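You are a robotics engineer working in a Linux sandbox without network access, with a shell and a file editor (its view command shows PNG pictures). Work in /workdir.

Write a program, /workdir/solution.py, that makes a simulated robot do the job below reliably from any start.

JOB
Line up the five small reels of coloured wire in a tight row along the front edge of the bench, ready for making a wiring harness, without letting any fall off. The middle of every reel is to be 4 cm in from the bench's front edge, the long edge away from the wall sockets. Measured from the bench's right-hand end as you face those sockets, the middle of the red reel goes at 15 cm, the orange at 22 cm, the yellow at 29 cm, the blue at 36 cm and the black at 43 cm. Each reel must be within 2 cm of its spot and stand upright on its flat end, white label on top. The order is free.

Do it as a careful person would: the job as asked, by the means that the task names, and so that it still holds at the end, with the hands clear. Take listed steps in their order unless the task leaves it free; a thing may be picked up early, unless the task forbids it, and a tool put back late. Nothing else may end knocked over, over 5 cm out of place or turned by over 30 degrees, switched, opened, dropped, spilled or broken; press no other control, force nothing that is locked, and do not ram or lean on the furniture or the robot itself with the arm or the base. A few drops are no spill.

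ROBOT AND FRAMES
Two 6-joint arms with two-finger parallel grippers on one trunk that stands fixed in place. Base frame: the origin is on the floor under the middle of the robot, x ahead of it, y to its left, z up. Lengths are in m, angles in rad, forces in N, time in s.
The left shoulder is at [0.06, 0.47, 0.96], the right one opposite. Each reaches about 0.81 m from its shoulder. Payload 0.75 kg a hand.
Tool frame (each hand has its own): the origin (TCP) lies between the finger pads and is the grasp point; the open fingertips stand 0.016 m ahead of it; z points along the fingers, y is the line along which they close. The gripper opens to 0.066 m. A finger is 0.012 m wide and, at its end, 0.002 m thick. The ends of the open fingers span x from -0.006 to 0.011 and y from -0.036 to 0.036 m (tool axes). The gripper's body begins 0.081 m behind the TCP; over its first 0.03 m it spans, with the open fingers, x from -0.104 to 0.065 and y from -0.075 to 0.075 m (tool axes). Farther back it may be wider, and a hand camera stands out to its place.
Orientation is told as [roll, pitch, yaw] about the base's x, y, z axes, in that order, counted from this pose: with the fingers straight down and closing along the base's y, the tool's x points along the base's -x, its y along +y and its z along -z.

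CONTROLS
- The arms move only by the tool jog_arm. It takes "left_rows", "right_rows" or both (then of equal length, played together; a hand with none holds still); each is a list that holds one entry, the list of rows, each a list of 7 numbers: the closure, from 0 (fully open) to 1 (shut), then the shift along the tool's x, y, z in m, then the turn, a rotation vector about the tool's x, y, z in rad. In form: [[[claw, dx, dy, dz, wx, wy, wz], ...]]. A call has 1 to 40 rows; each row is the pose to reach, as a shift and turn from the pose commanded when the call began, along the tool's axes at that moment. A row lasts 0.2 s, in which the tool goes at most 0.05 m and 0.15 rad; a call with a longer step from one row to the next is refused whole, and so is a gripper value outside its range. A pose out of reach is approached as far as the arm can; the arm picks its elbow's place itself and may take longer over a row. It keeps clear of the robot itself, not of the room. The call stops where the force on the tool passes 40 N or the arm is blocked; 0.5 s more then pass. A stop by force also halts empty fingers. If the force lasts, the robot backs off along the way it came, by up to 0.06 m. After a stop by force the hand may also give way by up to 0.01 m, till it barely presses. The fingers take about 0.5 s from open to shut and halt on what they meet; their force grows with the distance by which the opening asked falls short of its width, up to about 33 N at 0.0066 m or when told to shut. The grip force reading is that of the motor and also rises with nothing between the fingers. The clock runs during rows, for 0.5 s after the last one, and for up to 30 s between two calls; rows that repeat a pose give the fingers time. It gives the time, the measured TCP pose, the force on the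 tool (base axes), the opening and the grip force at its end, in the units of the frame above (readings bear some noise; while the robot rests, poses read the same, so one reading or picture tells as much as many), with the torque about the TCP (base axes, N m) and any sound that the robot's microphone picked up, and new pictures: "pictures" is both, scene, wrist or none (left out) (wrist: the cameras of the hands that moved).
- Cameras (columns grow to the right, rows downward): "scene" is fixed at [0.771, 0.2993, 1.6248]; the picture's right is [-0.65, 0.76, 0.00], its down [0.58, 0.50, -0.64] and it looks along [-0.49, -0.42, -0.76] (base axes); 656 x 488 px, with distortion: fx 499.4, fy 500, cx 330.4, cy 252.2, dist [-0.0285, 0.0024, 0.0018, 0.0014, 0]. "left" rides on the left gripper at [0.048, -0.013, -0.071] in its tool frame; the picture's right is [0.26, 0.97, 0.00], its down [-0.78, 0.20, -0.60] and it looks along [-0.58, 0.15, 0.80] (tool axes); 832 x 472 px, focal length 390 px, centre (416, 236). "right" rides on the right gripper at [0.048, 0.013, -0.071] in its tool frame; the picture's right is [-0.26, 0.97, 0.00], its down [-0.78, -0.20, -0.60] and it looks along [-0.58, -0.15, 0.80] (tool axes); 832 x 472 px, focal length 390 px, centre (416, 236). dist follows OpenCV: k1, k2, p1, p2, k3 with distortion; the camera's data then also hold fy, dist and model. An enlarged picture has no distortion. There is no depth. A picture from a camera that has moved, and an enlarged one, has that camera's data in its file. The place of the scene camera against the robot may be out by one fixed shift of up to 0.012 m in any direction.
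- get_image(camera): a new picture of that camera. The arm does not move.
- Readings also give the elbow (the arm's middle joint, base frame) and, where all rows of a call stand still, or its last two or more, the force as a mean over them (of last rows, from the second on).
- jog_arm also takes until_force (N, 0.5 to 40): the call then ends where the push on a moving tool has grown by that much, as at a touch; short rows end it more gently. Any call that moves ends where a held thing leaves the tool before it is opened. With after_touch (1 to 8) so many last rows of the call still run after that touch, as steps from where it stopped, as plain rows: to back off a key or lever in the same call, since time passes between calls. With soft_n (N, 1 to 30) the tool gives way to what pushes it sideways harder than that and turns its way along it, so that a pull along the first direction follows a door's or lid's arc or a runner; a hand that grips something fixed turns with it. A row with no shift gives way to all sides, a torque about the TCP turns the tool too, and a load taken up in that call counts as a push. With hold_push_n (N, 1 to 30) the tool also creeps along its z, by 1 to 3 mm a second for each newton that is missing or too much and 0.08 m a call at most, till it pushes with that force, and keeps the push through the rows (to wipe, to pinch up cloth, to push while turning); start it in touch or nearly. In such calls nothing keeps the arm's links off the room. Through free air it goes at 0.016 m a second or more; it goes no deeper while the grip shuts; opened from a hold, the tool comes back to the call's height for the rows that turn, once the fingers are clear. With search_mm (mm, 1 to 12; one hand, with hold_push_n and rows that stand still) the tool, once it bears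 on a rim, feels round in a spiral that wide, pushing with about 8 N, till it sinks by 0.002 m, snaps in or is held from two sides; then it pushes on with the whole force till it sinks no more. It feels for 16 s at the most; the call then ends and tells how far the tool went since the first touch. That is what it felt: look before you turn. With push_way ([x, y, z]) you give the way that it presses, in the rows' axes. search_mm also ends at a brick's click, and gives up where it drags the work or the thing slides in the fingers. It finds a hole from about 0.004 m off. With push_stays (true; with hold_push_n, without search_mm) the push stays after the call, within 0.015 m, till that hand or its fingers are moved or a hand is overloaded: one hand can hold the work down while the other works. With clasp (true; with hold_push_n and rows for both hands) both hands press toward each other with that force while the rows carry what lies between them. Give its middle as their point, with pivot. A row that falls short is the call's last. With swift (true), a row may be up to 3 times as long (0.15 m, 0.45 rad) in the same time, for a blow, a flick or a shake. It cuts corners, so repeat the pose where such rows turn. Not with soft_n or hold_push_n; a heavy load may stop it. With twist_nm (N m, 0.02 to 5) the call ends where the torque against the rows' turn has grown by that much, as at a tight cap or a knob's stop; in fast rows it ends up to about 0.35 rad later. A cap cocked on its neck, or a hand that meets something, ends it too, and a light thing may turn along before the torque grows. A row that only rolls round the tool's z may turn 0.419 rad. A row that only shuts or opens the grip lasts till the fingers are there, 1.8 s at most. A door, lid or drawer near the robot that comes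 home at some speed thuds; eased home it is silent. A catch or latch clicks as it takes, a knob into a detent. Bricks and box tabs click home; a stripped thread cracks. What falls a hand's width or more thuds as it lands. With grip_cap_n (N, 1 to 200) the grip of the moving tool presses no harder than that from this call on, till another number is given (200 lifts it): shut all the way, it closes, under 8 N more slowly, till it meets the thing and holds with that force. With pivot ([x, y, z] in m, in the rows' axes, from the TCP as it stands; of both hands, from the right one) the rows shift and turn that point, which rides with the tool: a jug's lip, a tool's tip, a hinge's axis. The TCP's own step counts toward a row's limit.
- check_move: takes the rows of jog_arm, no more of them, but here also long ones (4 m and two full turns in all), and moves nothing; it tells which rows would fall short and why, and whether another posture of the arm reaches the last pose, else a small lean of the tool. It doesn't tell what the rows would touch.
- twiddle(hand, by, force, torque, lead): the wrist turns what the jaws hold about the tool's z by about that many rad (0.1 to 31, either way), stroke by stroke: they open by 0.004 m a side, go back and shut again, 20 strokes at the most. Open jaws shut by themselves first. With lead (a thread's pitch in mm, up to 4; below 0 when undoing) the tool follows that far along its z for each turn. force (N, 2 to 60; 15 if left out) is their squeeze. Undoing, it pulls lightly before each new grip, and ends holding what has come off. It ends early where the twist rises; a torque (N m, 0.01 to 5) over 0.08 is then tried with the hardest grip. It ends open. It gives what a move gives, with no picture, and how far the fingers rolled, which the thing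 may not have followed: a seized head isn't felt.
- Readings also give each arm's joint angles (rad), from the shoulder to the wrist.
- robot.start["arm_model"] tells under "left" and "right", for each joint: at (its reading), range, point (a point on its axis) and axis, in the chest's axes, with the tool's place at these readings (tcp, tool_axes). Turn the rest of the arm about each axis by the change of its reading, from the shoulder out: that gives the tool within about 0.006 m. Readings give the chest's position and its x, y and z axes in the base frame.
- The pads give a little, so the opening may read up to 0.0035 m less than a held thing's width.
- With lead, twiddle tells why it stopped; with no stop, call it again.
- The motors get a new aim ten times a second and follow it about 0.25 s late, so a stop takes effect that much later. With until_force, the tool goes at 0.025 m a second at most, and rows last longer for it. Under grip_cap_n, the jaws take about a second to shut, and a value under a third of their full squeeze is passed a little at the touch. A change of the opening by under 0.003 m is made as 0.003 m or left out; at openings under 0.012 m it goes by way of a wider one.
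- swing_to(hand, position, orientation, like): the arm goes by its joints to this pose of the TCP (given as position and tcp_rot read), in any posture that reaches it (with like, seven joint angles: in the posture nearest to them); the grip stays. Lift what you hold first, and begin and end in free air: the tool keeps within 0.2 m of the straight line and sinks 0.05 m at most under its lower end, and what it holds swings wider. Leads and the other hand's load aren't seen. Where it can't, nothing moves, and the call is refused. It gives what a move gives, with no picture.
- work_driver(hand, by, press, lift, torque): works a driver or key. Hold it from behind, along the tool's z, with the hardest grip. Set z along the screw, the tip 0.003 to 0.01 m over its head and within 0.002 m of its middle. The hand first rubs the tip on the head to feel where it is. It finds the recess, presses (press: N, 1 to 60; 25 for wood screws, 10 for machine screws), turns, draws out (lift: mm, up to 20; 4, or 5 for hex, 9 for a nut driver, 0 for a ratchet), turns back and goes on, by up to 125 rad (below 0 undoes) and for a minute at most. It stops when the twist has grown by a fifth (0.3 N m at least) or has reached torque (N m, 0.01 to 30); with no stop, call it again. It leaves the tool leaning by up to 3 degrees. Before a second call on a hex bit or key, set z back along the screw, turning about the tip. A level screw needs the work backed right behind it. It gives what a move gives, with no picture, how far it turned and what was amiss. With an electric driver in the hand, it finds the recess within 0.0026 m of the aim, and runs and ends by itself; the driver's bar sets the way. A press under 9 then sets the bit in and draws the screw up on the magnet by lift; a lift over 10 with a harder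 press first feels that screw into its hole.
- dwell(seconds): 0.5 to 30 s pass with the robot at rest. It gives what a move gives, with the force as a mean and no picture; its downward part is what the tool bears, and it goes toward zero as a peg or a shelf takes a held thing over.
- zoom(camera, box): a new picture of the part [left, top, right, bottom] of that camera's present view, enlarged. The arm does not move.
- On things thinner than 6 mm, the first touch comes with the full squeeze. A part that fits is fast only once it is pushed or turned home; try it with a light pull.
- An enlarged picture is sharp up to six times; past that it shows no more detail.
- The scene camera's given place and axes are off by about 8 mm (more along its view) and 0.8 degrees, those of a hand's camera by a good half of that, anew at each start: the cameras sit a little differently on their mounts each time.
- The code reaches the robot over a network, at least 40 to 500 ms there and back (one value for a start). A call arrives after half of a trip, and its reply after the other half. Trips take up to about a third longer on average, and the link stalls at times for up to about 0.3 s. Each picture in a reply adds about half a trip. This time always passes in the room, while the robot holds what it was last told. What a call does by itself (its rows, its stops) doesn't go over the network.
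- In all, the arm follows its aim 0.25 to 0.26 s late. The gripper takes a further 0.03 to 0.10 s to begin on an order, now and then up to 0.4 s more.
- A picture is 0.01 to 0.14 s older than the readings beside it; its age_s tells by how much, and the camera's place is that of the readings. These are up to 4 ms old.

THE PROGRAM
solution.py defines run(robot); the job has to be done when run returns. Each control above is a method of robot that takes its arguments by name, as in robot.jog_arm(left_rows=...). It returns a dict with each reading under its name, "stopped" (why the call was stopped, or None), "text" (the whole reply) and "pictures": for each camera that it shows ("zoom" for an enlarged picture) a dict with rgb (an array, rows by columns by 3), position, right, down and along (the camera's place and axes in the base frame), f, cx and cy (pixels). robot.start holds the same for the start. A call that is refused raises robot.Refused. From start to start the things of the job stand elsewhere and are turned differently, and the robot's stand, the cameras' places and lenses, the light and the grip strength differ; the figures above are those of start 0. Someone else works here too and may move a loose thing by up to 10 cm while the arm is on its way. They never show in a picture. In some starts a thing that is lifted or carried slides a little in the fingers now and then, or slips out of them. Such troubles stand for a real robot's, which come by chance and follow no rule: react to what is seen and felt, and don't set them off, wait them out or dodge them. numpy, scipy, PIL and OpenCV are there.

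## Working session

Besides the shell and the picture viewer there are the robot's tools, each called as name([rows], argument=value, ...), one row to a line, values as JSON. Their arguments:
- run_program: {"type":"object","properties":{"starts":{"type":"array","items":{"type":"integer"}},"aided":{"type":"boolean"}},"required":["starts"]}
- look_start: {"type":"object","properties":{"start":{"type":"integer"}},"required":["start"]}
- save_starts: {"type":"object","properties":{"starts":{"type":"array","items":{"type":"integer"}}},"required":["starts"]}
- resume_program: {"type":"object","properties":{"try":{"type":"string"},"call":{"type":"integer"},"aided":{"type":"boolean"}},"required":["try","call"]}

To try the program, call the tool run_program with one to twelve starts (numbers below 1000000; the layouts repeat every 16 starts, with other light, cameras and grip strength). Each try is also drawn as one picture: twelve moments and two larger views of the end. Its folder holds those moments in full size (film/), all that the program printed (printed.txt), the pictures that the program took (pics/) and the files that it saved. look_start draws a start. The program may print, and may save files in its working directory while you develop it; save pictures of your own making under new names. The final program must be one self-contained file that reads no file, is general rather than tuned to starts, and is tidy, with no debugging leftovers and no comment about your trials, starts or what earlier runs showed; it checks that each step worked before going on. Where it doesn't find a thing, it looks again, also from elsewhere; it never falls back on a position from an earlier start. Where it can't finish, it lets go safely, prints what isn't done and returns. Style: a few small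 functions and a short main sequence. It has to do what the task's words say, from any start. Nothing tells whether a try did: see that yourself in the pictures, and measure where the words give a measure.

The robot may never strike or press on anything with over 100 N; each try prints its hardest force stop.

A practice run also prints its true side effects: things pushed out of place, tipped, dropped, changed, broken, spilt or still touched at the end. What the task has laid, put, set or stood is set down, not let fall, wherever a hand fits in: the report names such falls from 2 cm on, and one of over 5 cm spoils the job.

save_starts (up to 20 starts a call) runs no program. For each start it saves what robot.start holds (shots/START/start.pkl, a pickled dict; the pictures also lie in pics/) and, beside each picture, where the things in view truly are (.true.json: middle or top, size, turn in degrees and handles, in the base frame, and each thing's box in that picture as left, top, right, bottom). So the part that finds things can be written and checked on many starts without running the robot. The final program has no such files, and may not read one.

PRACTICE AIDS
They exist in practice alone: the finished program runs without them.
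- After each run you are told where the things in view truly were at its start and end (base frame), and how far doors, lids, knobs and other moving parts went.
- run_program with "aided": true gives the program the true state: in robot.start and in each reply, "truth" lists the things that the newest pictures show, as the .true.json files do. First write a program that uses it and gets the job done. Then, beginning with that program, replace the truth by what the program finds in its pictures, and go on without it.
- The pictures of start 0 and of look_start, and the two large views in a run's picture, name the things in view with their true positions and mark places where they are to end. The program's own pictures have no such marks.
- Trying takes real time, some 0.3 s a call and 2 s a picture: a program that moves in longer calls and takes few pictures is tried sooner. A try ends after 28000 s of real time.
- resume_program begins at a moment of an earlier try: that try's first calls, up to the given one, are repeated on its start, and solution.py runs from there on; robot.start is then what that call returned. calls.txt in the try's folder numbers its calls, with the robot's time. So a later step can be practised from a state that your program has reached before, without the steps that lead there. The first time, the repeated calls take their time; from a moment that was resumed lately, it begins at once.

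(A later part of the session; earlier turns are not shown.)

View /tmp/m2.png

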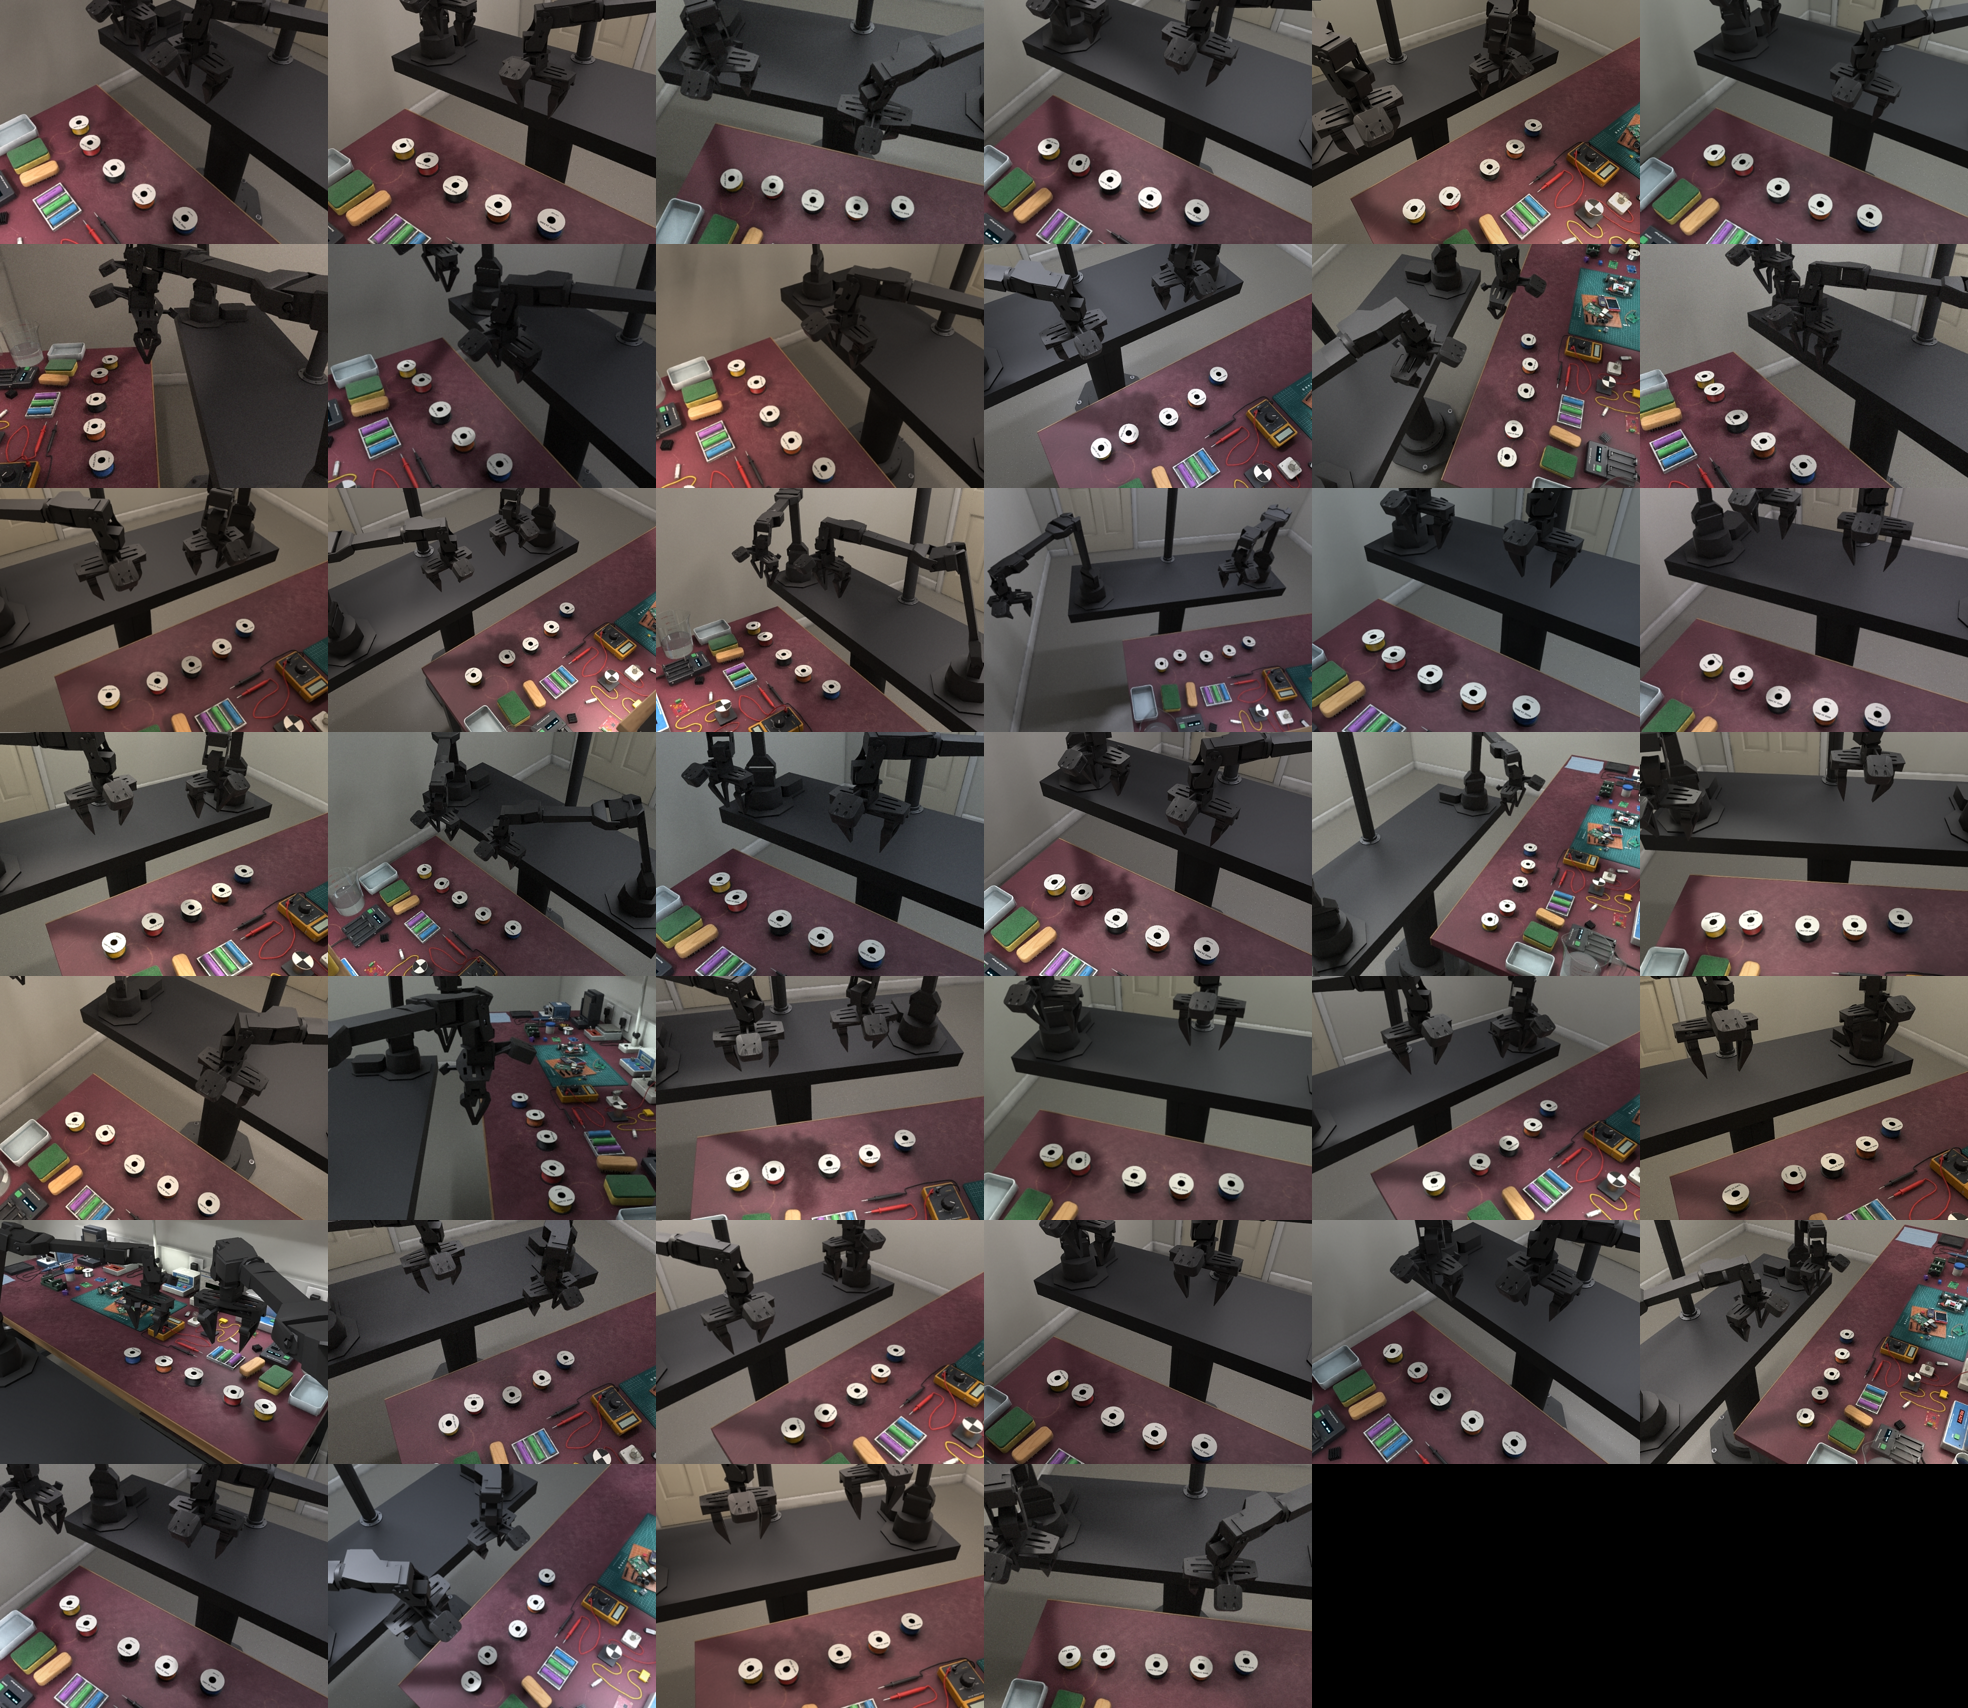

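```bash
mkdir -p /workdir/dev; cd /workdir/dev; cat > vis.py <<'EOF'
import numpy as np, cv2
from scipy.optimize import least_squares
from scipy.ndimage import map_coordinates
from scipy.spatial.transform import Rotation as Rot
RAD=0.028
def axes(p): return np.column_stack([p['right'],p['down'],p['along']])
def Kof(p): return np.array([[p['f'],0,p['cx']],[0,p.get('fy',p['f']),p['cy']],[0,0,1.]])
def rays(p,px,off=0.5):
    px=np.asarray(px,float).reshape(-1,1,2)+off
    xy=cv2.undistortPoints(px,Kof(p),np.asarray(p.get('dist',np.zeros(5)),float)).reshape(-1,2)
    return np.column_stack([xy,np.ones(len(xy))])
def project(p,pts,off=0.5):
    px,_=cv2.projectPoints(np.asarray(pts,float).reshape(-1,3),np.zeros(3),np.zeros(3),Kof(p),np.asarray(p.get('dist',np.zeros(5)),float))
    return px.reshape(-1,2)-off
def ring(e,scale,n=72):
    (x,y),(a,b),t=e; t=np.radians(t); s=np.linspace(0,2*np.pi,n,endpoint=False)
    u,v=a/2*np.cos(s),b/2*np.sin(s)
    d=np.column_stack([u*np.cos(t)-v*np.sin(t),u*np.sin(t)+v*np.cos(t)])
    return np.array([x,y])+np.multiply.outer(scale,d)
def sample(img,px): return map_coordinates(img,[px[...,1],px[...,0]],order=1,mode='nearest')
def find(p):
    w=p['rgb'].min(2).astype(np.float32)
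    out=[]
    for th in (230,200,170,145,120,100,80,60):
        cs,h=cv2.findContours((w>th).astype(np.uint8),cv2.RETR_CCOMP,cv2.CHAIN_APPROX_NONE)
        for c,hh in zip(cs,h[0] if h is not None else []):
            if hh[3]>=0 or hh[2]<0 or len(c)<30: continue
            e=cv2.fitEllipse(c)
            if not (0.25<e[1][0]/e[1][1]) or e[1][1]>500: continue
            if abs(cv2.contourArea(c)/(np.pi*e[1][0]*e[1][1]/4)-1)>0.03: continue
            if any(np.hypot(*np.subtract(e[0],o[0]))<e[1][0]/2 for o,_ in out): continue
            inner=np.median(sample(w,ring(e,np.array([.8]))))
            if sample(w,ring(e,np.array([.08]))).mean()>0.45*inner: continue
            if np.percentile(sample(w,ring(e,np.array([.85]))),15)<0.75*inner: continue
            # subpixel
            r=np.linspace(-3,3,25); pts=[]
            base=ring(e,1.0); nrm=np.roll(base,-1,0)-np.roll(base,1,0); nrm=np.column_stack([nrm[:,1],-nrm[:,0]]); nrm/=np.linalg.norm(nrm,axis=1)[:,None]
            prof=sample(w,base[:,None]+r[None,:,None]*nrm[:,None])
            hi,lo=prof[:,:3].mean(1),prof[:,-3:].mean(1)
            t=np.clip((prof-lo[:,None])/(hi-lo+1e-6)[:,None],0,1).mean(1)*6.25-3.125
            pts=base+t[:,None]*nrm
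            pts=pts[hi-lo>0.3*inner]
            if len(pts)>30: out.append((e,pts))
    return out
def fit(p,pts,up,free=True):
    r=rays(p,pts); m=r.mean(0); size=np.linalg.norm(r-m,axis=1).max()
    c0=m*RAD/size
    def res(x):
        n=up+x[3]*e1+x[4]*e2; n=n/np.linalg.norm(n)
        q=r*((x[:3]@n)/(r@n))[:,None]
        return np.r_[(np.linalg.norm(q-x[:3],axis=1)-RAD)*p['f']/x[2],x[3:]*(1 if free else 1e4)]
    e1=np.cross(up,[1,0,0]);e1/=np.linalg.norm(e1);e2=np.cross(up,e1)
    s=least_squares(res,np.r_[c0,0,0],loss='soft_l1',f_scale=.3,x_scale=[.01,.01,.01,.1,.1]);x=s.x
    n=up+x[3]*e1+x[4]*e2
    return x[:3],n/np.linalg.norm(n),np.sqrt(np.mean(s.fun[:-2]**2))
EOF
cat > ev1.py <<'EOF'
from vis import *
import pickle,json,sys
np.set_printoptions(precision=1,suppress=True,linewidth=200)
for cam in ['scene','left','right']:
  for i in range(int(sys.argv[1])):
    s=pickle.load(open(f'../shots/{i}/start.pkl','rb'));p=s['pictures'][cam]
    T=np.array([x['centre'] for x in json.load(open(f'../shots/{i}/pics/000_scene.true.json'))['things'] if 'reel' in x['name']])+[0,0,.015]
    A=axes(p);up=A[2]
    row=[]
    for e,pts in find(p):
        c,n,r=fit(p,pts,up)
        W=p['position']+A@c
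        k=np.argmin(np.linalg.norm(T-W,axis=1))
        dtrue=np.linalg.norm(T[k]-p['position'])
        row.append(f"{(W-T[k])*1000} d{1000*(np.linalg.norm(c)-dtrue):.1f} n{np.degrees((A@n)[:2])} r{r:.2f}")
    print(cam,i,len(row),' | '.join(row[:3]))
EOF
python3 ev1.py 24
```

```text
scene 0 5 [ 1.2 14.7 10.6] d-13.4 n[ 1.  -1.1] r0.12 | [ 0.8 15.4  8.3] d-12.8 n[ 0.9 -0.7] r0.09 | [ 1.5 17.5  8.9] d-15.7 n[ 0.1 -1. ] r0.11
scene 1 5 [11.6 -6.6 -6.5] d-2.2 n[0.7 0. ] r0.13 | [ 13.4  -5.5 -10.6] d-1.2 n[-0.1 -0.2] r0.25 | [13.5 -7.9 -5.4] d-5.2 n[0.5 0.3] r0.13
scene 2 5 [16.8 -4.1 11.5] d-18.6 n[ 1.  -0.2] r0.10 | [16.8 -3.2 11.2] d-18.5 n[0.8 0.3] r0.12 | [17.  -5.6 12. ] d-19.4 n[0.6 0.1] r0.13
scene 3 5 [-8.3  2.4 11.2] d-7.7 n[0.9 0.4] r0.14 | [-9.2  2.7 11. ] d-7.4 n[0.9 0.9] r0.13 | [-8.7  5.2 14.4] d-11.5 n[0.8 0.8] r0.13
scene 4 5 [ 2.6 -3.9 11.8] d-11.4 n[0.2 0.2] r0.10 | [ 3.2 -4.3 12.2] d-12.6 n[0.3 0.1] r0.11 | [ 3.2 -4.6 11.4] d-12.1 n[ 0.5 -0.1] r0.12
scene 5 5 [ 0.7 -5.7 -7.7] d8.1 n[-0.1  0.5] r0.14 | [ 1.3 -4.7 -5.5] d6.1 n[-0.   0.9] r0.15 | [ 1.7 -2.8 -3.2] d3.3 n[-0.5  0.8] r0.14
scene 6 5 [  1.8   5.5 -10.7] d7.1 n[ 0.5 -1.1] r0.12 | [  2.7   6.6 -14.3] d7.1 n[ 0.4 -0.8] r0.11 | [  1.2   5.2 -14.7] d9.9 n[ 0.7 -1. ] r0.11
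scene 7 5 [-6.9  2.6  4.7] d-1.5 n[0.6 0.7] r0.13 | [-7.6  2.6  4.5] d-1.7 n[0.7 1. ] r0.15 | [-4.8 12.3 12.5] d-15.1 n[0.5 0.8] r0.27
scene 8 5 [-4.9  1.  -6.5] d7.3 n[ 0.1 -0.2] r0.13 | [-2.  -3.7 -2.1] d0.1 n[-0.2 -0.5] r0.13 | [-1.  -4.6 -2.3] d-0.9 n[ 0.5 -0.6] r0.12
scene 9 5 [ -8.8 -14.9   0.6] d10.6 n[0.9 0.2] r0.13 | [ -6.2 -11.3   3.6] d8.0 n[0.8 0.4] r0.19 | [ -9.1 -14.7   1.6] d8.5 n[0.9 0.3] r0.12
scene 10 5 [ -7.7 -18.9  -8.3] d15.6 n[0.4 0.8] r0.15 | [ -8.1 -19.5  -8.9] d18.3 n[-0.2  2.1] r0.22 | [ -6.7 -20.4 -10. ] d17.1 n[-0.1  0.9] r0.12
scene 11 5 [ 3.7  8.2 -1. ] d1.7 n[ 0.6 -0.5] r0.14 | [ 3.4  8.1 -0.9] d2.8 n[ 0.7 -0.4] r0.12 | [4.  7.1 0.3] d1.8 n[ 0.5 -0.6] r0.18
scene 12 5 [19.6  7.9  7.2] d-16.8 n[-1.  -0.1] r0.10 | [19.2  8.2  5.5] d-16.4 n[-0.7 -0.3] r0.09 | [17.4  7.4  4.1] d-10.0 n[-0.2 -0.4] r0.14
scene 13 5 [10.8 12.2 20.5] d-13.0 n[ 0.5 -1.5] r0.11 | [12.3 12.3 22.2] d-12.2 n[ 0.5 -1.2] r0.12 | [13.3 13.7 23. ] d-10.0 n[ 0.6 -1.6] r0.11
scene 14 5 [ 4.2 -4.1 -7.4] d2.4 n[ 0.5 -0.2] r0.11 | [ 3.8 -3.1 -6. ] d2.5 n[-0.5  1.4] r0.12 | [ 2.1 -2.4 -7.7] d5.3 n[0.  0.1] r0.14
scene 15 5 [ 7.  -2.3 -0.5] d-2.8 n[-0.1  0.9] r0.10 | [ 7.1 -1.9  0.8] d-3.3 n[-0.1  1. ] r0.13 | [8.4 0.5 5.1] d-7.3 n[-0.4  0.9] r0.14
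scene 16 5 [-13.4  -4.3  -5.6] d10.5 n[0.3 0.5] r0.13 | [-11.9  -2.3  -3.5] d7.0 n[0.5 0.7] r0.10 | [-9.6  0.6 -1.2] d2.6 n[0.4 0.4] r0.17
scene 17 5 [-1.2 17.   6.7] d-10.5 n[0.6 0.1] r0.11 | [-0.9 16.6  6.6] d-8.0 n[ 0.8 -0. ] r0.09 | [-1.1 17.9  7.4] d-13.5 n[0.5 0.1] r0.13
scene 18 5 [-1.3 -5.6 -3.6] d2.9 n[0.9 0.7] r0.09 | [-0.5 -4.   1. ] d-0.3 n[1.2 1.2] r0.09 | [-0.6 -4.9 -0.1] d0.2 n[0.5 1.3] r0.09
scene 19 5 [ -1.7 -23.5  -7. ] d12.4 n[0.8 0.8] r0.11 | [  0.7 -21.8  -3. ] d10.2 n[0.4 1. ] r0.12 | [ -2.  -24.2  -6.6] d9.0 n[0.4 0.5] r0.08
scene 20 5 [ 11.9 -12.7   4.6] d-12.5 n[-0.2  0.1] r0.14 | [ 11.  -12.2   4.1] d-10.5 n[-0.2  0.4] r0.11 | [ 11.8 -12.6   2.7] d-12.5 n[0.3 0. ] r0.14
scene 21 5 [-6.4  2.2 10.2] d-6.3 n[0.6 0.2] r0.10 | [-7.3  2.7 10.2] d-6.1 n[1.  0.6] r0.11 | [-7.   5.5 14. ] d-10.5 n[0.7 0.3] r0.13
scene 22 5 [13.7  8.9  2.9] d-5.6 n[0.6 0.3] r0.16 | [15.1 10.5  3.5] d-7.4 n[0.3 0.5] r0.19 | [12.2  7.3  2.4] d-4.3 n[0.3 0.2] r0.13
scene 23 4 [-13.2  14.2  11.3] d-14.4 n[-0.   0.2] r0.12 | [-18.7  16.4  11.2] d-16.0 n[0.4 0.1] r0.17 | [-9.6  9.6  6. ] d-6.2 n[0.4 0.6] r0.13
left 0 2 [-1.4 19.4  4.6] d-5.3 n[ 0.3 -0.8] r0.11 | [-7.6 16.1  6.6] d-5.2 n[ 0.4 -1.1] r0.12
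left 1 3 [-21.3   2.  -11.4] d-4.3 n[4.8 1.8] r0.12 | [-22.6   0.2 -11.5] d-2.9 n[4.9 1.5] r0.15 | [341.7 708.3 -60. ] d682.8 n[4.  1.1] r0.38
left 2 1 [ 1.4 -0.   7.6] d-5.6 n[-1.5 -0.6] r0.09
left 3 2 [ 0.8 15.9  3. ] d-2.9 n[ 0.4 -2.4] r0.14 | [ 1.5 15.   8. ] d-1.8 n[ 0.4 -2.4] r0.11
left 4 2 [2.8 3.2 8. ] d-4.5 n[-2.1 -1.5] r0.11 | [ 6.3  2.7 12. ] d-5.1 n[-2.3 -2. ] r0.09
left 5 2 [-7.6 20.7 -5.7] d-1.7 n[ 1.4 -1.1] r0.15 | [-13.9  17.2  -3.2] d-0.8 n[ 1.2 -1.4] r0.11
left 6 1 [-19.3  -3.7 -16.2] d2.6 n[5.6 2.5] r0.14
left 7 3 [20.9 -7.  11.3] d2.9 n[-2.2 -5.7] r0.12 | [30.4 -6.1 21.8] d-2.9 n[-2.7 -3.7] r0.12 | [ 3.2 -5.6  8.9] d-4.1 n[-3.  -3.5] r0.10
left 8 2 [-12.5   7.2 -20.1] d8.8 n[ 4.  -0.7] r0.16 | [-10.6   7.4 -16.9] d10.3 n[ 3.9 -0.9] r0.15
left 9 3 [-2.4 13.1 14.7] d-11.5 n[-0.6 -2.1] r0.11 | [-6.1 11.  20. ] d-13.5 n[-0.6 -2.3] r0.10 | [12.5 11.1 -2.1] d7.2 n[-4.5 -0.7] r0.93
left 10 2 [ -5.3 -12.9  16.2] d-16.1 n[-0.4  1.9] r0.13 | [ -6.3 -14.8  12.6] d-17.4 n[-0.3  1.8] r0.13
left 11 2 [-22.7   8.  -12.4] d-2.9 n[5.5 2. ] r0.12 | [-27.7   5.2 -13. ] d-1.0 n[5.2 1.5] r0.11
left 12 1 [ 9.8 -1.6 13.8] d-4.6 n[-4.6 -0.5] r0.11
left 13 2 [-12.2  -2.9  -7.2] d0.3 n[2.8 1.8] r0.10 | [-17.2  -5.9  -9.3] d-0.4 n[1.8 1.7] r0.11
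left 14 1 [ 1.6 -6.8 10.7] d-9.6 n[-3.2 -0.3] r0.09
left 15 3 [-10.4  -6.7   9.2] d-14.5 n[0.1 0.1] r0.11 | [ 7.5  2.5 -9.3] d11.8 n[-4.2 -2.5] r1.08 | [-6.4 -7.5  3.8] d-5.1 n[-1.4  0.9] r1.14
left 16 2 [-2.7 19.7  1.3] d-0.7 n[ 0.4 -1.1] r0.11 | [ 49.5  14.5 -56.2] d70.7 n[-14.7   2. ] r0.97
left 17 1 [-13.4  -1.7  -6.6] d-4.5 n[3.7 1.9] r0.13
left 18 1 [ 2.3 -4.3 16.4] d-11.8 n[-2.  -0.6] r0.11
left 19 2 [ 3.2 17.1  8.2] d-3.2 n[-0.2 -2.3] r0.13 | [ 4.5 16.1 12.4] d-1.4 n[-0.5 -2.7] r0.12
left 20 1 [ 6.1 -0.2 -4.4] d7.1 n[-1.8 -1. ] r0.13
left 21 2 [-5.5 20.2  0.7] d-3.4 n[ 0.7 -1.3] r0.12 | [-8.1 19.5 -1.5] d3.9 n[-0.5 -2.3] r0.67
left 22 3 [-19.1  -0.7  -7.5] d-3.7 n[5.1 1.9] r0.10 | [-19.9  -2.6  -8.1] d-2.7 n[4.8 1.5] r0.11 | [-16.2   1.9  -2.2] d-7.0 n[4.7 1.9] r0.10
left 23 2 [ 8.6  2.2 -1.6] d6.5 n[-2.8 -4.3] r0.13 | [33.7 11.2 -6.1] d26.2 n[-6.8 -7.8] r0.93
right 0 0 
right 1 2 [ 3.2 15.2 13.4] d-10.5 n[-1.6 -0.7] r0.11 | [-0.4 13.7 13.5] d-10.0 n[-2.1 -0.6] r0.13
right 2 1 [ -3.1 -11.7   8.5] d-5.1 n[-0.7  2.1] r0.12
right 3 2 [  8.1  17.2 -37.5] d40.6 n[ 0.7 -9.7] r0.75 | [-9.5 -5.5 -4. ] d-1.0 n[ 1.6 -0.8] r0.09
right 4 2 [-2.5 -0.  -4.1] d2.9 n[-0.4 -0.4] r0.09 | [ 0.3 -0.4 -4. ] d3.9 n[-0.4 -0.7] r0.10
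right 5 2 [12.9  7.6 16.6] d-4.6 n[-3.2  2.4] r0.14 | [ 9.4  6.  12.8] d-3.1 n[-3.5  2.1] r0.11
right 6 2 [-1.4  2.3 -2.3] d1.0 n[-0.7 -1.8] r0.14 | [ 22.9   3.2 -29.4] d37.3 n[-10.4  -3.8] r0.94
right 7 3 [-9.8 22.  -3.9] d-6.8 n[ 1.7 -3.2] r0.11 | [-16.3  17.1  13.5] d-7.6 n[ 1.1 -3.8] r0.11 | [-11.5  19.8   1.2] d-7.2 n[ 1.4 -3.6] r0.11
right 8 2 [19.6  6.8 16.7] d-0.9 n[-4.   1.7] r0.13 | [19.   4.8  9.7] d4.4 n[-4.4  1.5] r0.12
right 9 2 [-7.3 -3.1  3.3] d-6.0 n[ 0.6 -0.1] r0.14 | [-6.1 -3.6  3.5] d-6.3 n[ 0.6 -0.3] r0.17
right 10 2 [-13.1  -6.9  -5.7] d-2.0 n[ 1.1 -0.2] r0.17 | [-9.9 -6.9 -5.1] d-2.3 n[ 1.4 -0.2] r0.15
right 11 2 [23.  -1.3 18.8] d-0.6 n[-3.9  3. ] r0.15 | [20.5 -2.1 14.2] d1.3 n[-4.3  3.1] r0.12
right 12 2 [ 2.6  4.1 -3.6] d3.5 n[-0.4  0.8] r0.14 | [-1.   3.8 -6. ] d5.0 n[-0.7  0.7] r0.12
right 13 1 [-4.1  2.3 -2.4] d-0.7 n[ 0.8 -1.2] r0.12
right 14 2 [-1.5 16.  -8.7] d11.6 n[  4.9 -15.2] r0.89 | [-10.2  10.2   2.9] d-7.2 n[ 2.6 -4.2] r0.09
right 15 2 [ -1.3 -20.8  -2.4] d4.6 n[1.5 2.7] r0.13 | [ -0.2 -21.5  -6.7] d3.7 n[1.5 2.5] r0.11
right 16 2 [-5.8  3.2 -1.7] d-2.7 n[ 0.7 -0.3] r0.11 | [-5.1  2.5 -3.3] d-0.6 n[ 0.4 -0.5] r0.12
right 17 2 [ 3.  14.4  9.9] d-7.9 n[-2.  -0.8] r0.11 | [ 0.2 13.4  9.7] d-6.2 n[-2.5 -1. ] r0.10
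right 18 1 [  3.3 -13.6   4.4] d-1.4 n[-1.1  2.1] r0.11
right 19 2 [-6.2 -7.8 -2.6] d-5.4 n[ 1.2 -0.2] r0.15 | [-9.4 -5.2 -0.8] d-4.2 n[ 1.5 -0. ] r0.12
right 20 3 [  2.7  11.1 -29.9] d30.8 n[ 10.9 -16.4] r1.40 | [  9.1  28.7 -42.2] d51.4 n[-9.3  1.4] r0.88 | [-2.5 -0.6  2.4] d-3.1 n[0.8 0.2] r0.12
right 21 2 [ 9.6 -2.8 14.1] d-5.0 n[-2.6  1.8] r0.14 | [ 9.4 -4.3  9. ] d-2.1 n[-3.1  1.4] r0.11
right 22 2 [ 3.4 -4.5  2.5] d-0.6 n[-1.2 -1.1] r0.15 | [-1.3 -2.7  4. ] d-3.8 n[-0.3 -0.6] r0.11
right 23 2 [-11.   24.   11.5] d-17.7 n[ 0.7 -3.9] r0.09 | [-4.5 24.7 -0.3] d1.7 n[-6.8 -2. ] r0.87
```

```bash
cd /workdir/dev; cat > ev2.py <<'EOF'
from vis import *
import pickle,json,sys
np.set_printoptions(precision=4,suppress=True,linewidth=200)
R0=np.diag([-1.,1,-1])
def toolR(r): return Rot.from_euler('xyz',r).as_matrix()@R0
for cam in ['left','right']:
  ms=[];masks=[]
  for i in range(56):
    s=pickle.load(open(f'../shots/{i}/start.pkl','rb'));p=s['pictures'][cam]
    R=toolR(s[cam+'_tcp_rot']);t=np.array(s[cam+'_position'])
    c=R.T@(p['position']-t);A=R.T@axes(p)
    ms.append(np.r_[c,A.ravel()])
    masks.append(p['rgb'].astype(float))
  ms=np.array(ms);print(cam,ms.mean(0),ms.std(0))
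  c=ms.mean(0)[:3];A=ms.mean(0)[3:].reshape(3,3)
  im=np.median(masks,0); im=(255*(im/255)**.6).astype(np.uint8)
  im=cv2.resize(im,None,fx=2,fy=2)
  for y in (-.033,.033):
    for x in (-.006,0,.006,.011):
      q=project(p,(np.array([x,y,.016])-c)@A)[0];print(x,y,q)
      cv2.circle(im,tuple((q*2+.5).astype(int).tolist()),2,(0,255,0),-1)
  cv2.imwrite(f'/tmp/f_{cam}.png',im[...,::-1])
EOF
python3 ev2.py
```

```text
left [ 0.0481 -0.0128 -0.0715  0.2561 -0.7756 -0.577   0.9667  0.2056  0.1526  0.0003 -0.5968  0.8024] [0.0003 0.0003 0.0003 0.0011 0.0008 0.001  0.0003 0.0012 0.0011 0.0012 0.0009 0.0007]
-0.006 -0.033 [283.2909 178.1481]
0 -0.033 [284.7747 156.9538]
0.006 -0.033 [286.3709 134.1542]
0.011 -0.033 [287.7964 113.7926]
-0.006 0.033 [524.7717 232.2343]
0 0.033 [534.0781 214.8583]
0.006 0.033 [544.0192 196.297 ]
0.011 0.033 [552.8368 179.8337]
right [ 0.048   0.0128 -0.071  -0.2561 -0.7757 -0.5769  0.9667 -0.2053 -0.153   0.0002 -0.5968  0.8024] [0.0009 0.001  0.0002 0.0012 0.0007 0.0009 0.0003 0.0013 0.001  0.0011 0.0009 0.0007]
-0.006 -0.033 [305.7473 233.0376]
0 -0.033 [296.3869 215.613 ]
0.006 -0.033 [286.3853 196.9948]
0.011 -0.033 [277.5119 180.4768]
-0.006 0.033 [548.3    178.8543]
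0 0.033 [546.8297 157.5794]
0.006 0.033 [545.2475 134.6854]
0.011 0.033 [543.834  114.2324]
```

View /tmp/f_left.png

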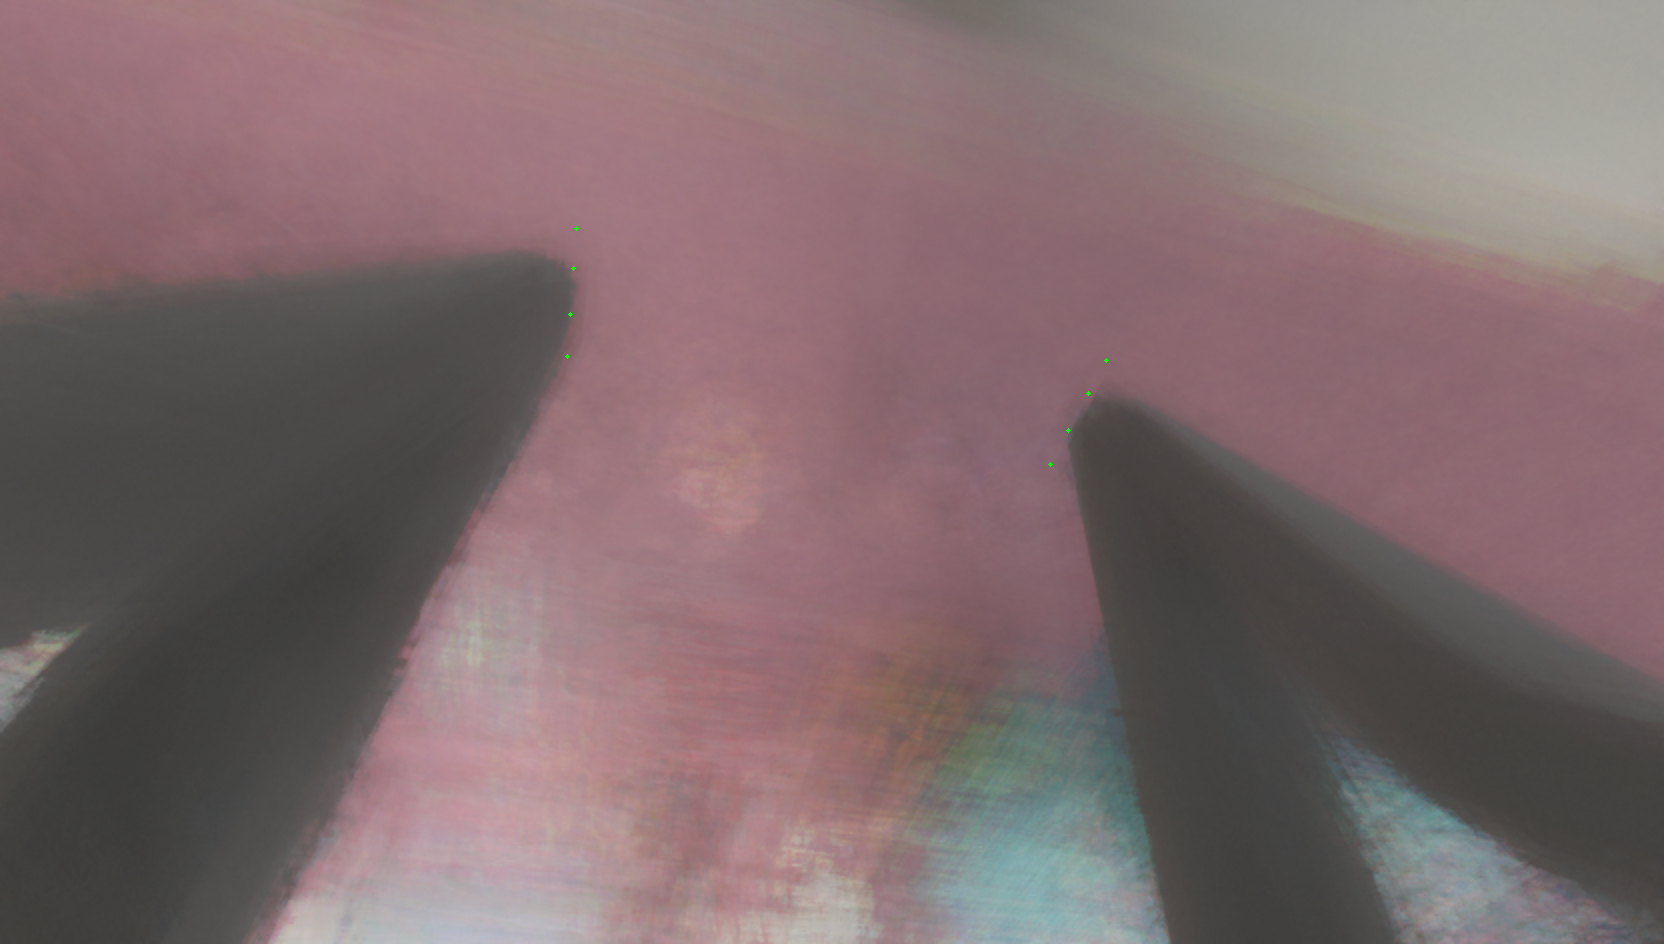

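```bash
cd /workdir/dev; cat > ev3.py <<'EOF'
from vis import *
import pickle,json,sys
from scipy.optimize import minimize
np.set_printoptions(precision=4,suppress=True,linewidth=200)
R0=np.diag([-1.,1,-1])
def toolR(r): return Rot.from_euler('xyz',r).as_matrix()@R0
D=[]
for cam in ['left','right']:
  for i in range(56):
    s=pickle.load(open(f'../shots/{i}/start.pkl','rb'));p=s['pictures'][cam]
    R=toolR(s[cam+'_tcp_rot']);t=np.array(s[cam+'_position'])
    c=R.T@(p['position']-t);A=R.T@axes(p)
    D.append((cam,i,p,c,A,cv2.GaussianBlur(np.log(p['rgb'].max(2)+10.).astype(np.float32),(0,0),1)))
cam,i,p,c,A,_=D[0]
def back(px,y):
    r=A@rays(p,[px])[0]; return c+r*(y-c[1])/r[1]
print('pad lower', back((283,172),-.033),back((200,340),-.033),back((535,225),.033),back((572,400),.033))
def tri(a,b):
    ra=A@rays(p,[a])[0]
    return ra
# top silhouette: planes through the camera and each edge, mirrored
def plane(a,b,m):
    r=(A@rays(p,[a,b]).T).T*[1,m,1]; n=np.cross(*r); return n,n@(c*[1,m,1])
n1,d1=plane((268,126),(50,145),-1);n2,d2=plane((556,195),(800,327),1)
for z in (.016,.0,-.01,-.02):
    print(z,np.linalg.solve([n1[:2],n2[:2]],[d1-n1[2]*z,d2-n2[2]*z]))
pickle.dump(D,open('D.pkl','wb'))
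EOF
python3 ev3.py
cat > /workdir/solution.py <<'EOF'
import numpy as np, pickle
from scipy.spatial.transform import Rotation as Rot
np.set_printoptions(precision=4,suppress=True,linewidth=200)
DOWN=np.diag([-1.,1,-1])
SH={'left':np.array([.06,.47]),'right':np.array([.06,-.47])}
LOG=[]
def pose(r,h): return np.array(r[h+'_position']),Rot.from_euler('xyz',r[h+'_tcp_rot']).as_matrix()@DOWN
def att(h,p,lean):
    d=p[:2]-SH[h]; return Rot.from_euler('ZY',[np.arctan2(d[1],d[0]),-lean]).as_matrix()@DOWN
def run(robot):
    S={'r':robot.start}
    def move(h,p,R,cl=0,step=.04,tag='',hold=0,**kw):
        p0,R0=pose(S['r'],h); d=R0.T@(p-p0); w=Rot.from_matrix(R0.T@R).as_rotvec()
        n=int(max(1,np.ceil(max(np.linalg.norm(d)/step,np.linalg.norm(w)/.12))))
        rows=[[cl,*(d*k/n),*(w*k/n)] for k in list(range(1,n+1))+[n]*hold]
        r=robot.jog_arm(**{h+'_rows':[np.array(rows).tolist()]},**kw); S['r']=r
        p1,R1=pose(r,h)
        print(tag,h,'t',r['time'],'asked',(p-p0)*1000,'err mm',(p1-p)*1000,'deg',np.degrees(Rot.from_matrix(R1@R.T).as_rotvec()).round(2),'F',r[h+'_force'],'w',r[h+'_grip_width'],r[h+'_gripper_force'],r['stopped'])
        if r.get('pictures'): LOG.append((tag,h,r))
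        return r
    T=sorted([t['centre'] for t in robot.start['truth'] if 'reel' in t['name']],key=lambda c:c[1])
    print(T)
    for h,s in (('left',1),('right',-1)):
        p=np.array([.15,s*.25,1.03]); move(h,p,att(h,p,0),tag='park')
    print(S['r']['text'])
    LOG.append(('scene',None,robot.get_image(camera='scene')))
    for h,k,lean in (('right',1,.35),('left',2,.5)):
        c=np.array(T[k]); R=att(h,c,lean)
        move(h,c+[0,0,.12],R,tag='hover',pictures='wrist')
        move(h,c+[0,0,.12],R,tag='fix')
        move(h,c+[0,0,.12],R,tag='fix')
        move(h,c+[0,0,.07],R,tag='down',pictures='wrist')
        move(h,c+[0,0,.07],R,tag='fix')
        move(h,c+[0,0,.045],R,tag='down',pictures='both')
        for d in ([.003,0,0],[.003,0,0],[.003,0,0],[0,0,0],[0,0,0],[0,0,0],[0,.003,0],[0,.003,0],[0,.003,0],[0,-.003,0],[0,-.003,0],[0,-.003,0],[0,0,.004],[0,0,.004],[0,0,.004]):
            move(h,c+[0,0,.045]+d,R,tag='small')
        r=robot.dwell(seconds=2);print('dwell',pose(r,h)[0]-pose(S['r'],h)[0]);S['r']=r
        move(h,c+[0,0,.045],R,tag='again',pictures='wrist')
        move(h,c+[0,0,.15],R,tag='up',pictures='wrist')
        p=np.array([.15,SH[h][1]/.47*.25,1.03]); move(h,p,att(h,p,0),tag='park',pictures='scene')
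    pickle.dump(LOG,open('log.pkl','wb'))
EOF
```

```text
pad lower [-0.0034 -0.033   0.0146] [-0.0087 -0.033  -0.0322] [-0.0013  0.033   0.0131] [-0.0104  0.033  -0.0314]
0.016 [0.0064 0.0389]
0.0 [0.0103 0.0447]
-0.01 [0.0127 0.0483]
-0.02 [0.0151 0.0519]
```

run_program(starts=[1], aided=true)

```text
start 1: the program ran to its end; ended at 73 s after 53 calls; force stops 0; side effects: none; picture: runs/005_start1/film.png
truly, at the start (base frame, m): wire reel middle [0.499, -0.108, 0.815], turned -79.0 degrees; electronics bench middle [0.773, 0.55, 0.4], turned -90.0 degrees; wire reel middle [0.51, 0.11, 0.815], turned -90.0 degrees; wire reel middle [0.495, -0.197, 0.815], turned 66.0 degrees; wire reel middle [0.48, 0.22, 0.815], turned -90.0 degrees; wire reel middle [0.52, 0.0, 0.815], turned -90.0 degrees; meter probe middle [0.622, 0.112, 0.805], turned -90.0 degrees; probe lead middle [0.622, 0.255, 0.815]; meter probe middle [0.652, 0.112, 0.805], turned -90.0 degrees; multimeter dial middle [0.677, 0.25, 0.839], turned to 0.0 degrees (shut 0.0, open 120.0); lithium cell middle [0.68, 0.02, 0.812], turned -90.0 degrees; probe lead middle [0.693, 0.151, 0.809]; lithium cell middle [0.68, -0.014, 0.812], turned -90.0 degrees; multimeter middle [0.689, 0.25, 0.82], turned -90.0 degrees; cell tray middle [0.68, -0.015, 0.805], turned -90.0 degrees; lithium cell middle [0.68, -0.048, 0.812], turned -90.0 degrees
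truly, at the end (base frame, m): wire reel middle [0.499, -0.108, 0.815], turned -79.0 degrees; electronics bench middle [0.773, 0.55, 0.4], turned -90.0 degrees; wire reel middle [0.51, 0.11, 0.815], turned -90.0 degrees; wire reel middle [0.495, -0.197, 0.815], turned 66.0 degrees; wire reel middle [0.48, 0.22, 0.815], turned -90.0 degrees; wire reel middle [0.52, 0.0, 0.815], turned -90.0 degrees
truly, parts that move: multimeter dial turns from 0 (shut) to 120 (open) degrees: 0 at the start, 0 to 0 on the way, 0 at the end; charge button slides from 0 (shut) to 3 (open) mm: -0 at the start, -0 to -0 on the way, -0 at the end; first sprung contact slides from 0 (shut) to 3 (open) mm: -0 at the start, -0 to -0 on the way, -0 at the end; test motor disc turns from 0 (shut) to 360 (open) degrees: -0 at the start, -0 to -0 on the way, -0 at the end
.1 ] F [5.6, -5.1, 5.2] w 0.0659 0.1 None
down left t 47.8 asked [ -0.1   0.2 -27.1] err mm [ 0.1 -0.7  1.5] deg [-0.23 -0.01 -0.07] F [4.2, -5.4, 5.1] w 0.0659 0.1 None
small left t 49.1 asked [ 2.9  0.7 -1.5] err mm [-3.6  0.8 -6.5] deg [ 0.26  0.39 -0.05] F [-18.2, 17.2, 1.3] w 0.0659 0.0 None
small left t 50.1 asked [ 3.6 -0.8  6.5] err mm [ 0.2  0.2 -0.5] deg [ 0.25  0.24 -0.11] F [-22.3, 20.8, -0.9] w 0.0659 0.0 None
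small left t 51.2 asked [-0.2 -0.2  0.5] err mm [ 0.4  0.1 -0.4] deg [ 0.25  0.24 -0.11] F [-15.5, 14.8, 1.5] w 0.0659 0.1 None
small left t 52.2 asked [-3.4 -0.1  0.4] err mm [ 2.1  0.4 -7.5] deg [ 0.13  0.2  -0.13] F [15.3, -14.4, 1.3] w 0.0659 0.0 None
small left t 53.2 asked [-2.1 -0.4  7.5] err mm [-0.3  0.4 -9.6] deg [0.52 0.37 0.35] F [18.6, -17.5, -2.2] w 0.0659 0.0 None
small left t 54.4 asked [ 0.3 -0.4  9.6] err mm [-2.3  0.1 -5.6] deg [ 0.33  0.32 -0.22] F [23.4, -22.6, -2.2] w 0.0659 0.0 None
small left t 55.4 asked [2.3 2.9 5.6] err mm [-1.8 -1.1 -0.3] deg [ 0.23  0.01 -0.02] F [23.3, -23.0, -2.4] w 0.0659 0.1 None
small left t 56.5 asked [1.8 1.1 0.3] err mm [-0.2  0.6 -0.2] deg [ 0.26 -0.02  0.23] F [17.5, -19.2, -3.2] w 0.0659 0.1 None
small left t 57.6 asked [ 0.2 -0.6  0.2] err mm [0.9 0.9 0.4] deg [-0.22  0.14  0.27] F [20.2, -21.2, -2.7] w 0.0659 0.1 None
small left t 58.7 asked [-0.9 -6.9 -0.4] err mm [1.1 2.4 5.6] deg [-0.79 -0.42 -0.25] F [-10.3, 11.4, -6.4] w 0.0659 0.0 None
small left t 59.7 asked [-1.1 -2.4 -5.6] err mm [ 2.  -0.9 17.2] deg [-0.65 -0.98 -0.25] F [-19.6, 21.8, -0.4] w 0.0659 0.0 None
small left t 60.7 asked [ -2.    0.9 -17.2] err mm [ 1.3 -1.8  4.8] deg [-0.34 -0.55  0.21] F [-2.3, 2.6, 3.8] w 0.0659 0.1 None
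small left t 61.8 asked [-1.3  4.8 -0.8] err mm [-1.2 -2.8 -6.1] deg [ 0.25  0.24 -0.05] F [4.1, -4.7, 1.5] w 0.0659 0.0 None
small left t 62.8 asked [1.2 2.8 6.1] err mm [ -2.4   1.2 -11.6] deg [ 0.68  1.02 -0.01] F [17.0, -17.4, 0.6] w 0.0659 0.1 None
small left t 63.8 asked [ 2.4 -1.2 11.6] err mm [ -1.2   1.8 -11.5] deg [ 0.81  0.65 -0.11] F [17.1, -16.6, -4.3] w 0.0659 0.1 None
dwell [0.0003 0.0003 0.0008]
again left t 67.6 asked [ 0.9 -2.1  6.7] err mm [-0.1  1.5 -2. ] deg [ 0.4   0.25 -0.11] F [0.5, -0.7, -7.8] w 0.0659 0.0 None
up left t 69.2 asked [  0.1  -1.5 107. ] err mm [ 0.6  1.7 -0.6] deg [ 0.03 -0.11  0.46] F [-3.4, 5.3, -7.8] w 0.0659 0.1 None
park left t 72.6 asked [-370.6  248.3   65.6] err mm [-0.1 -0.1  5.9] deg [-2.25 -2.22 -0.11] F [5.1, -9.8, 5.3] w 0.0659 0.0 None
```

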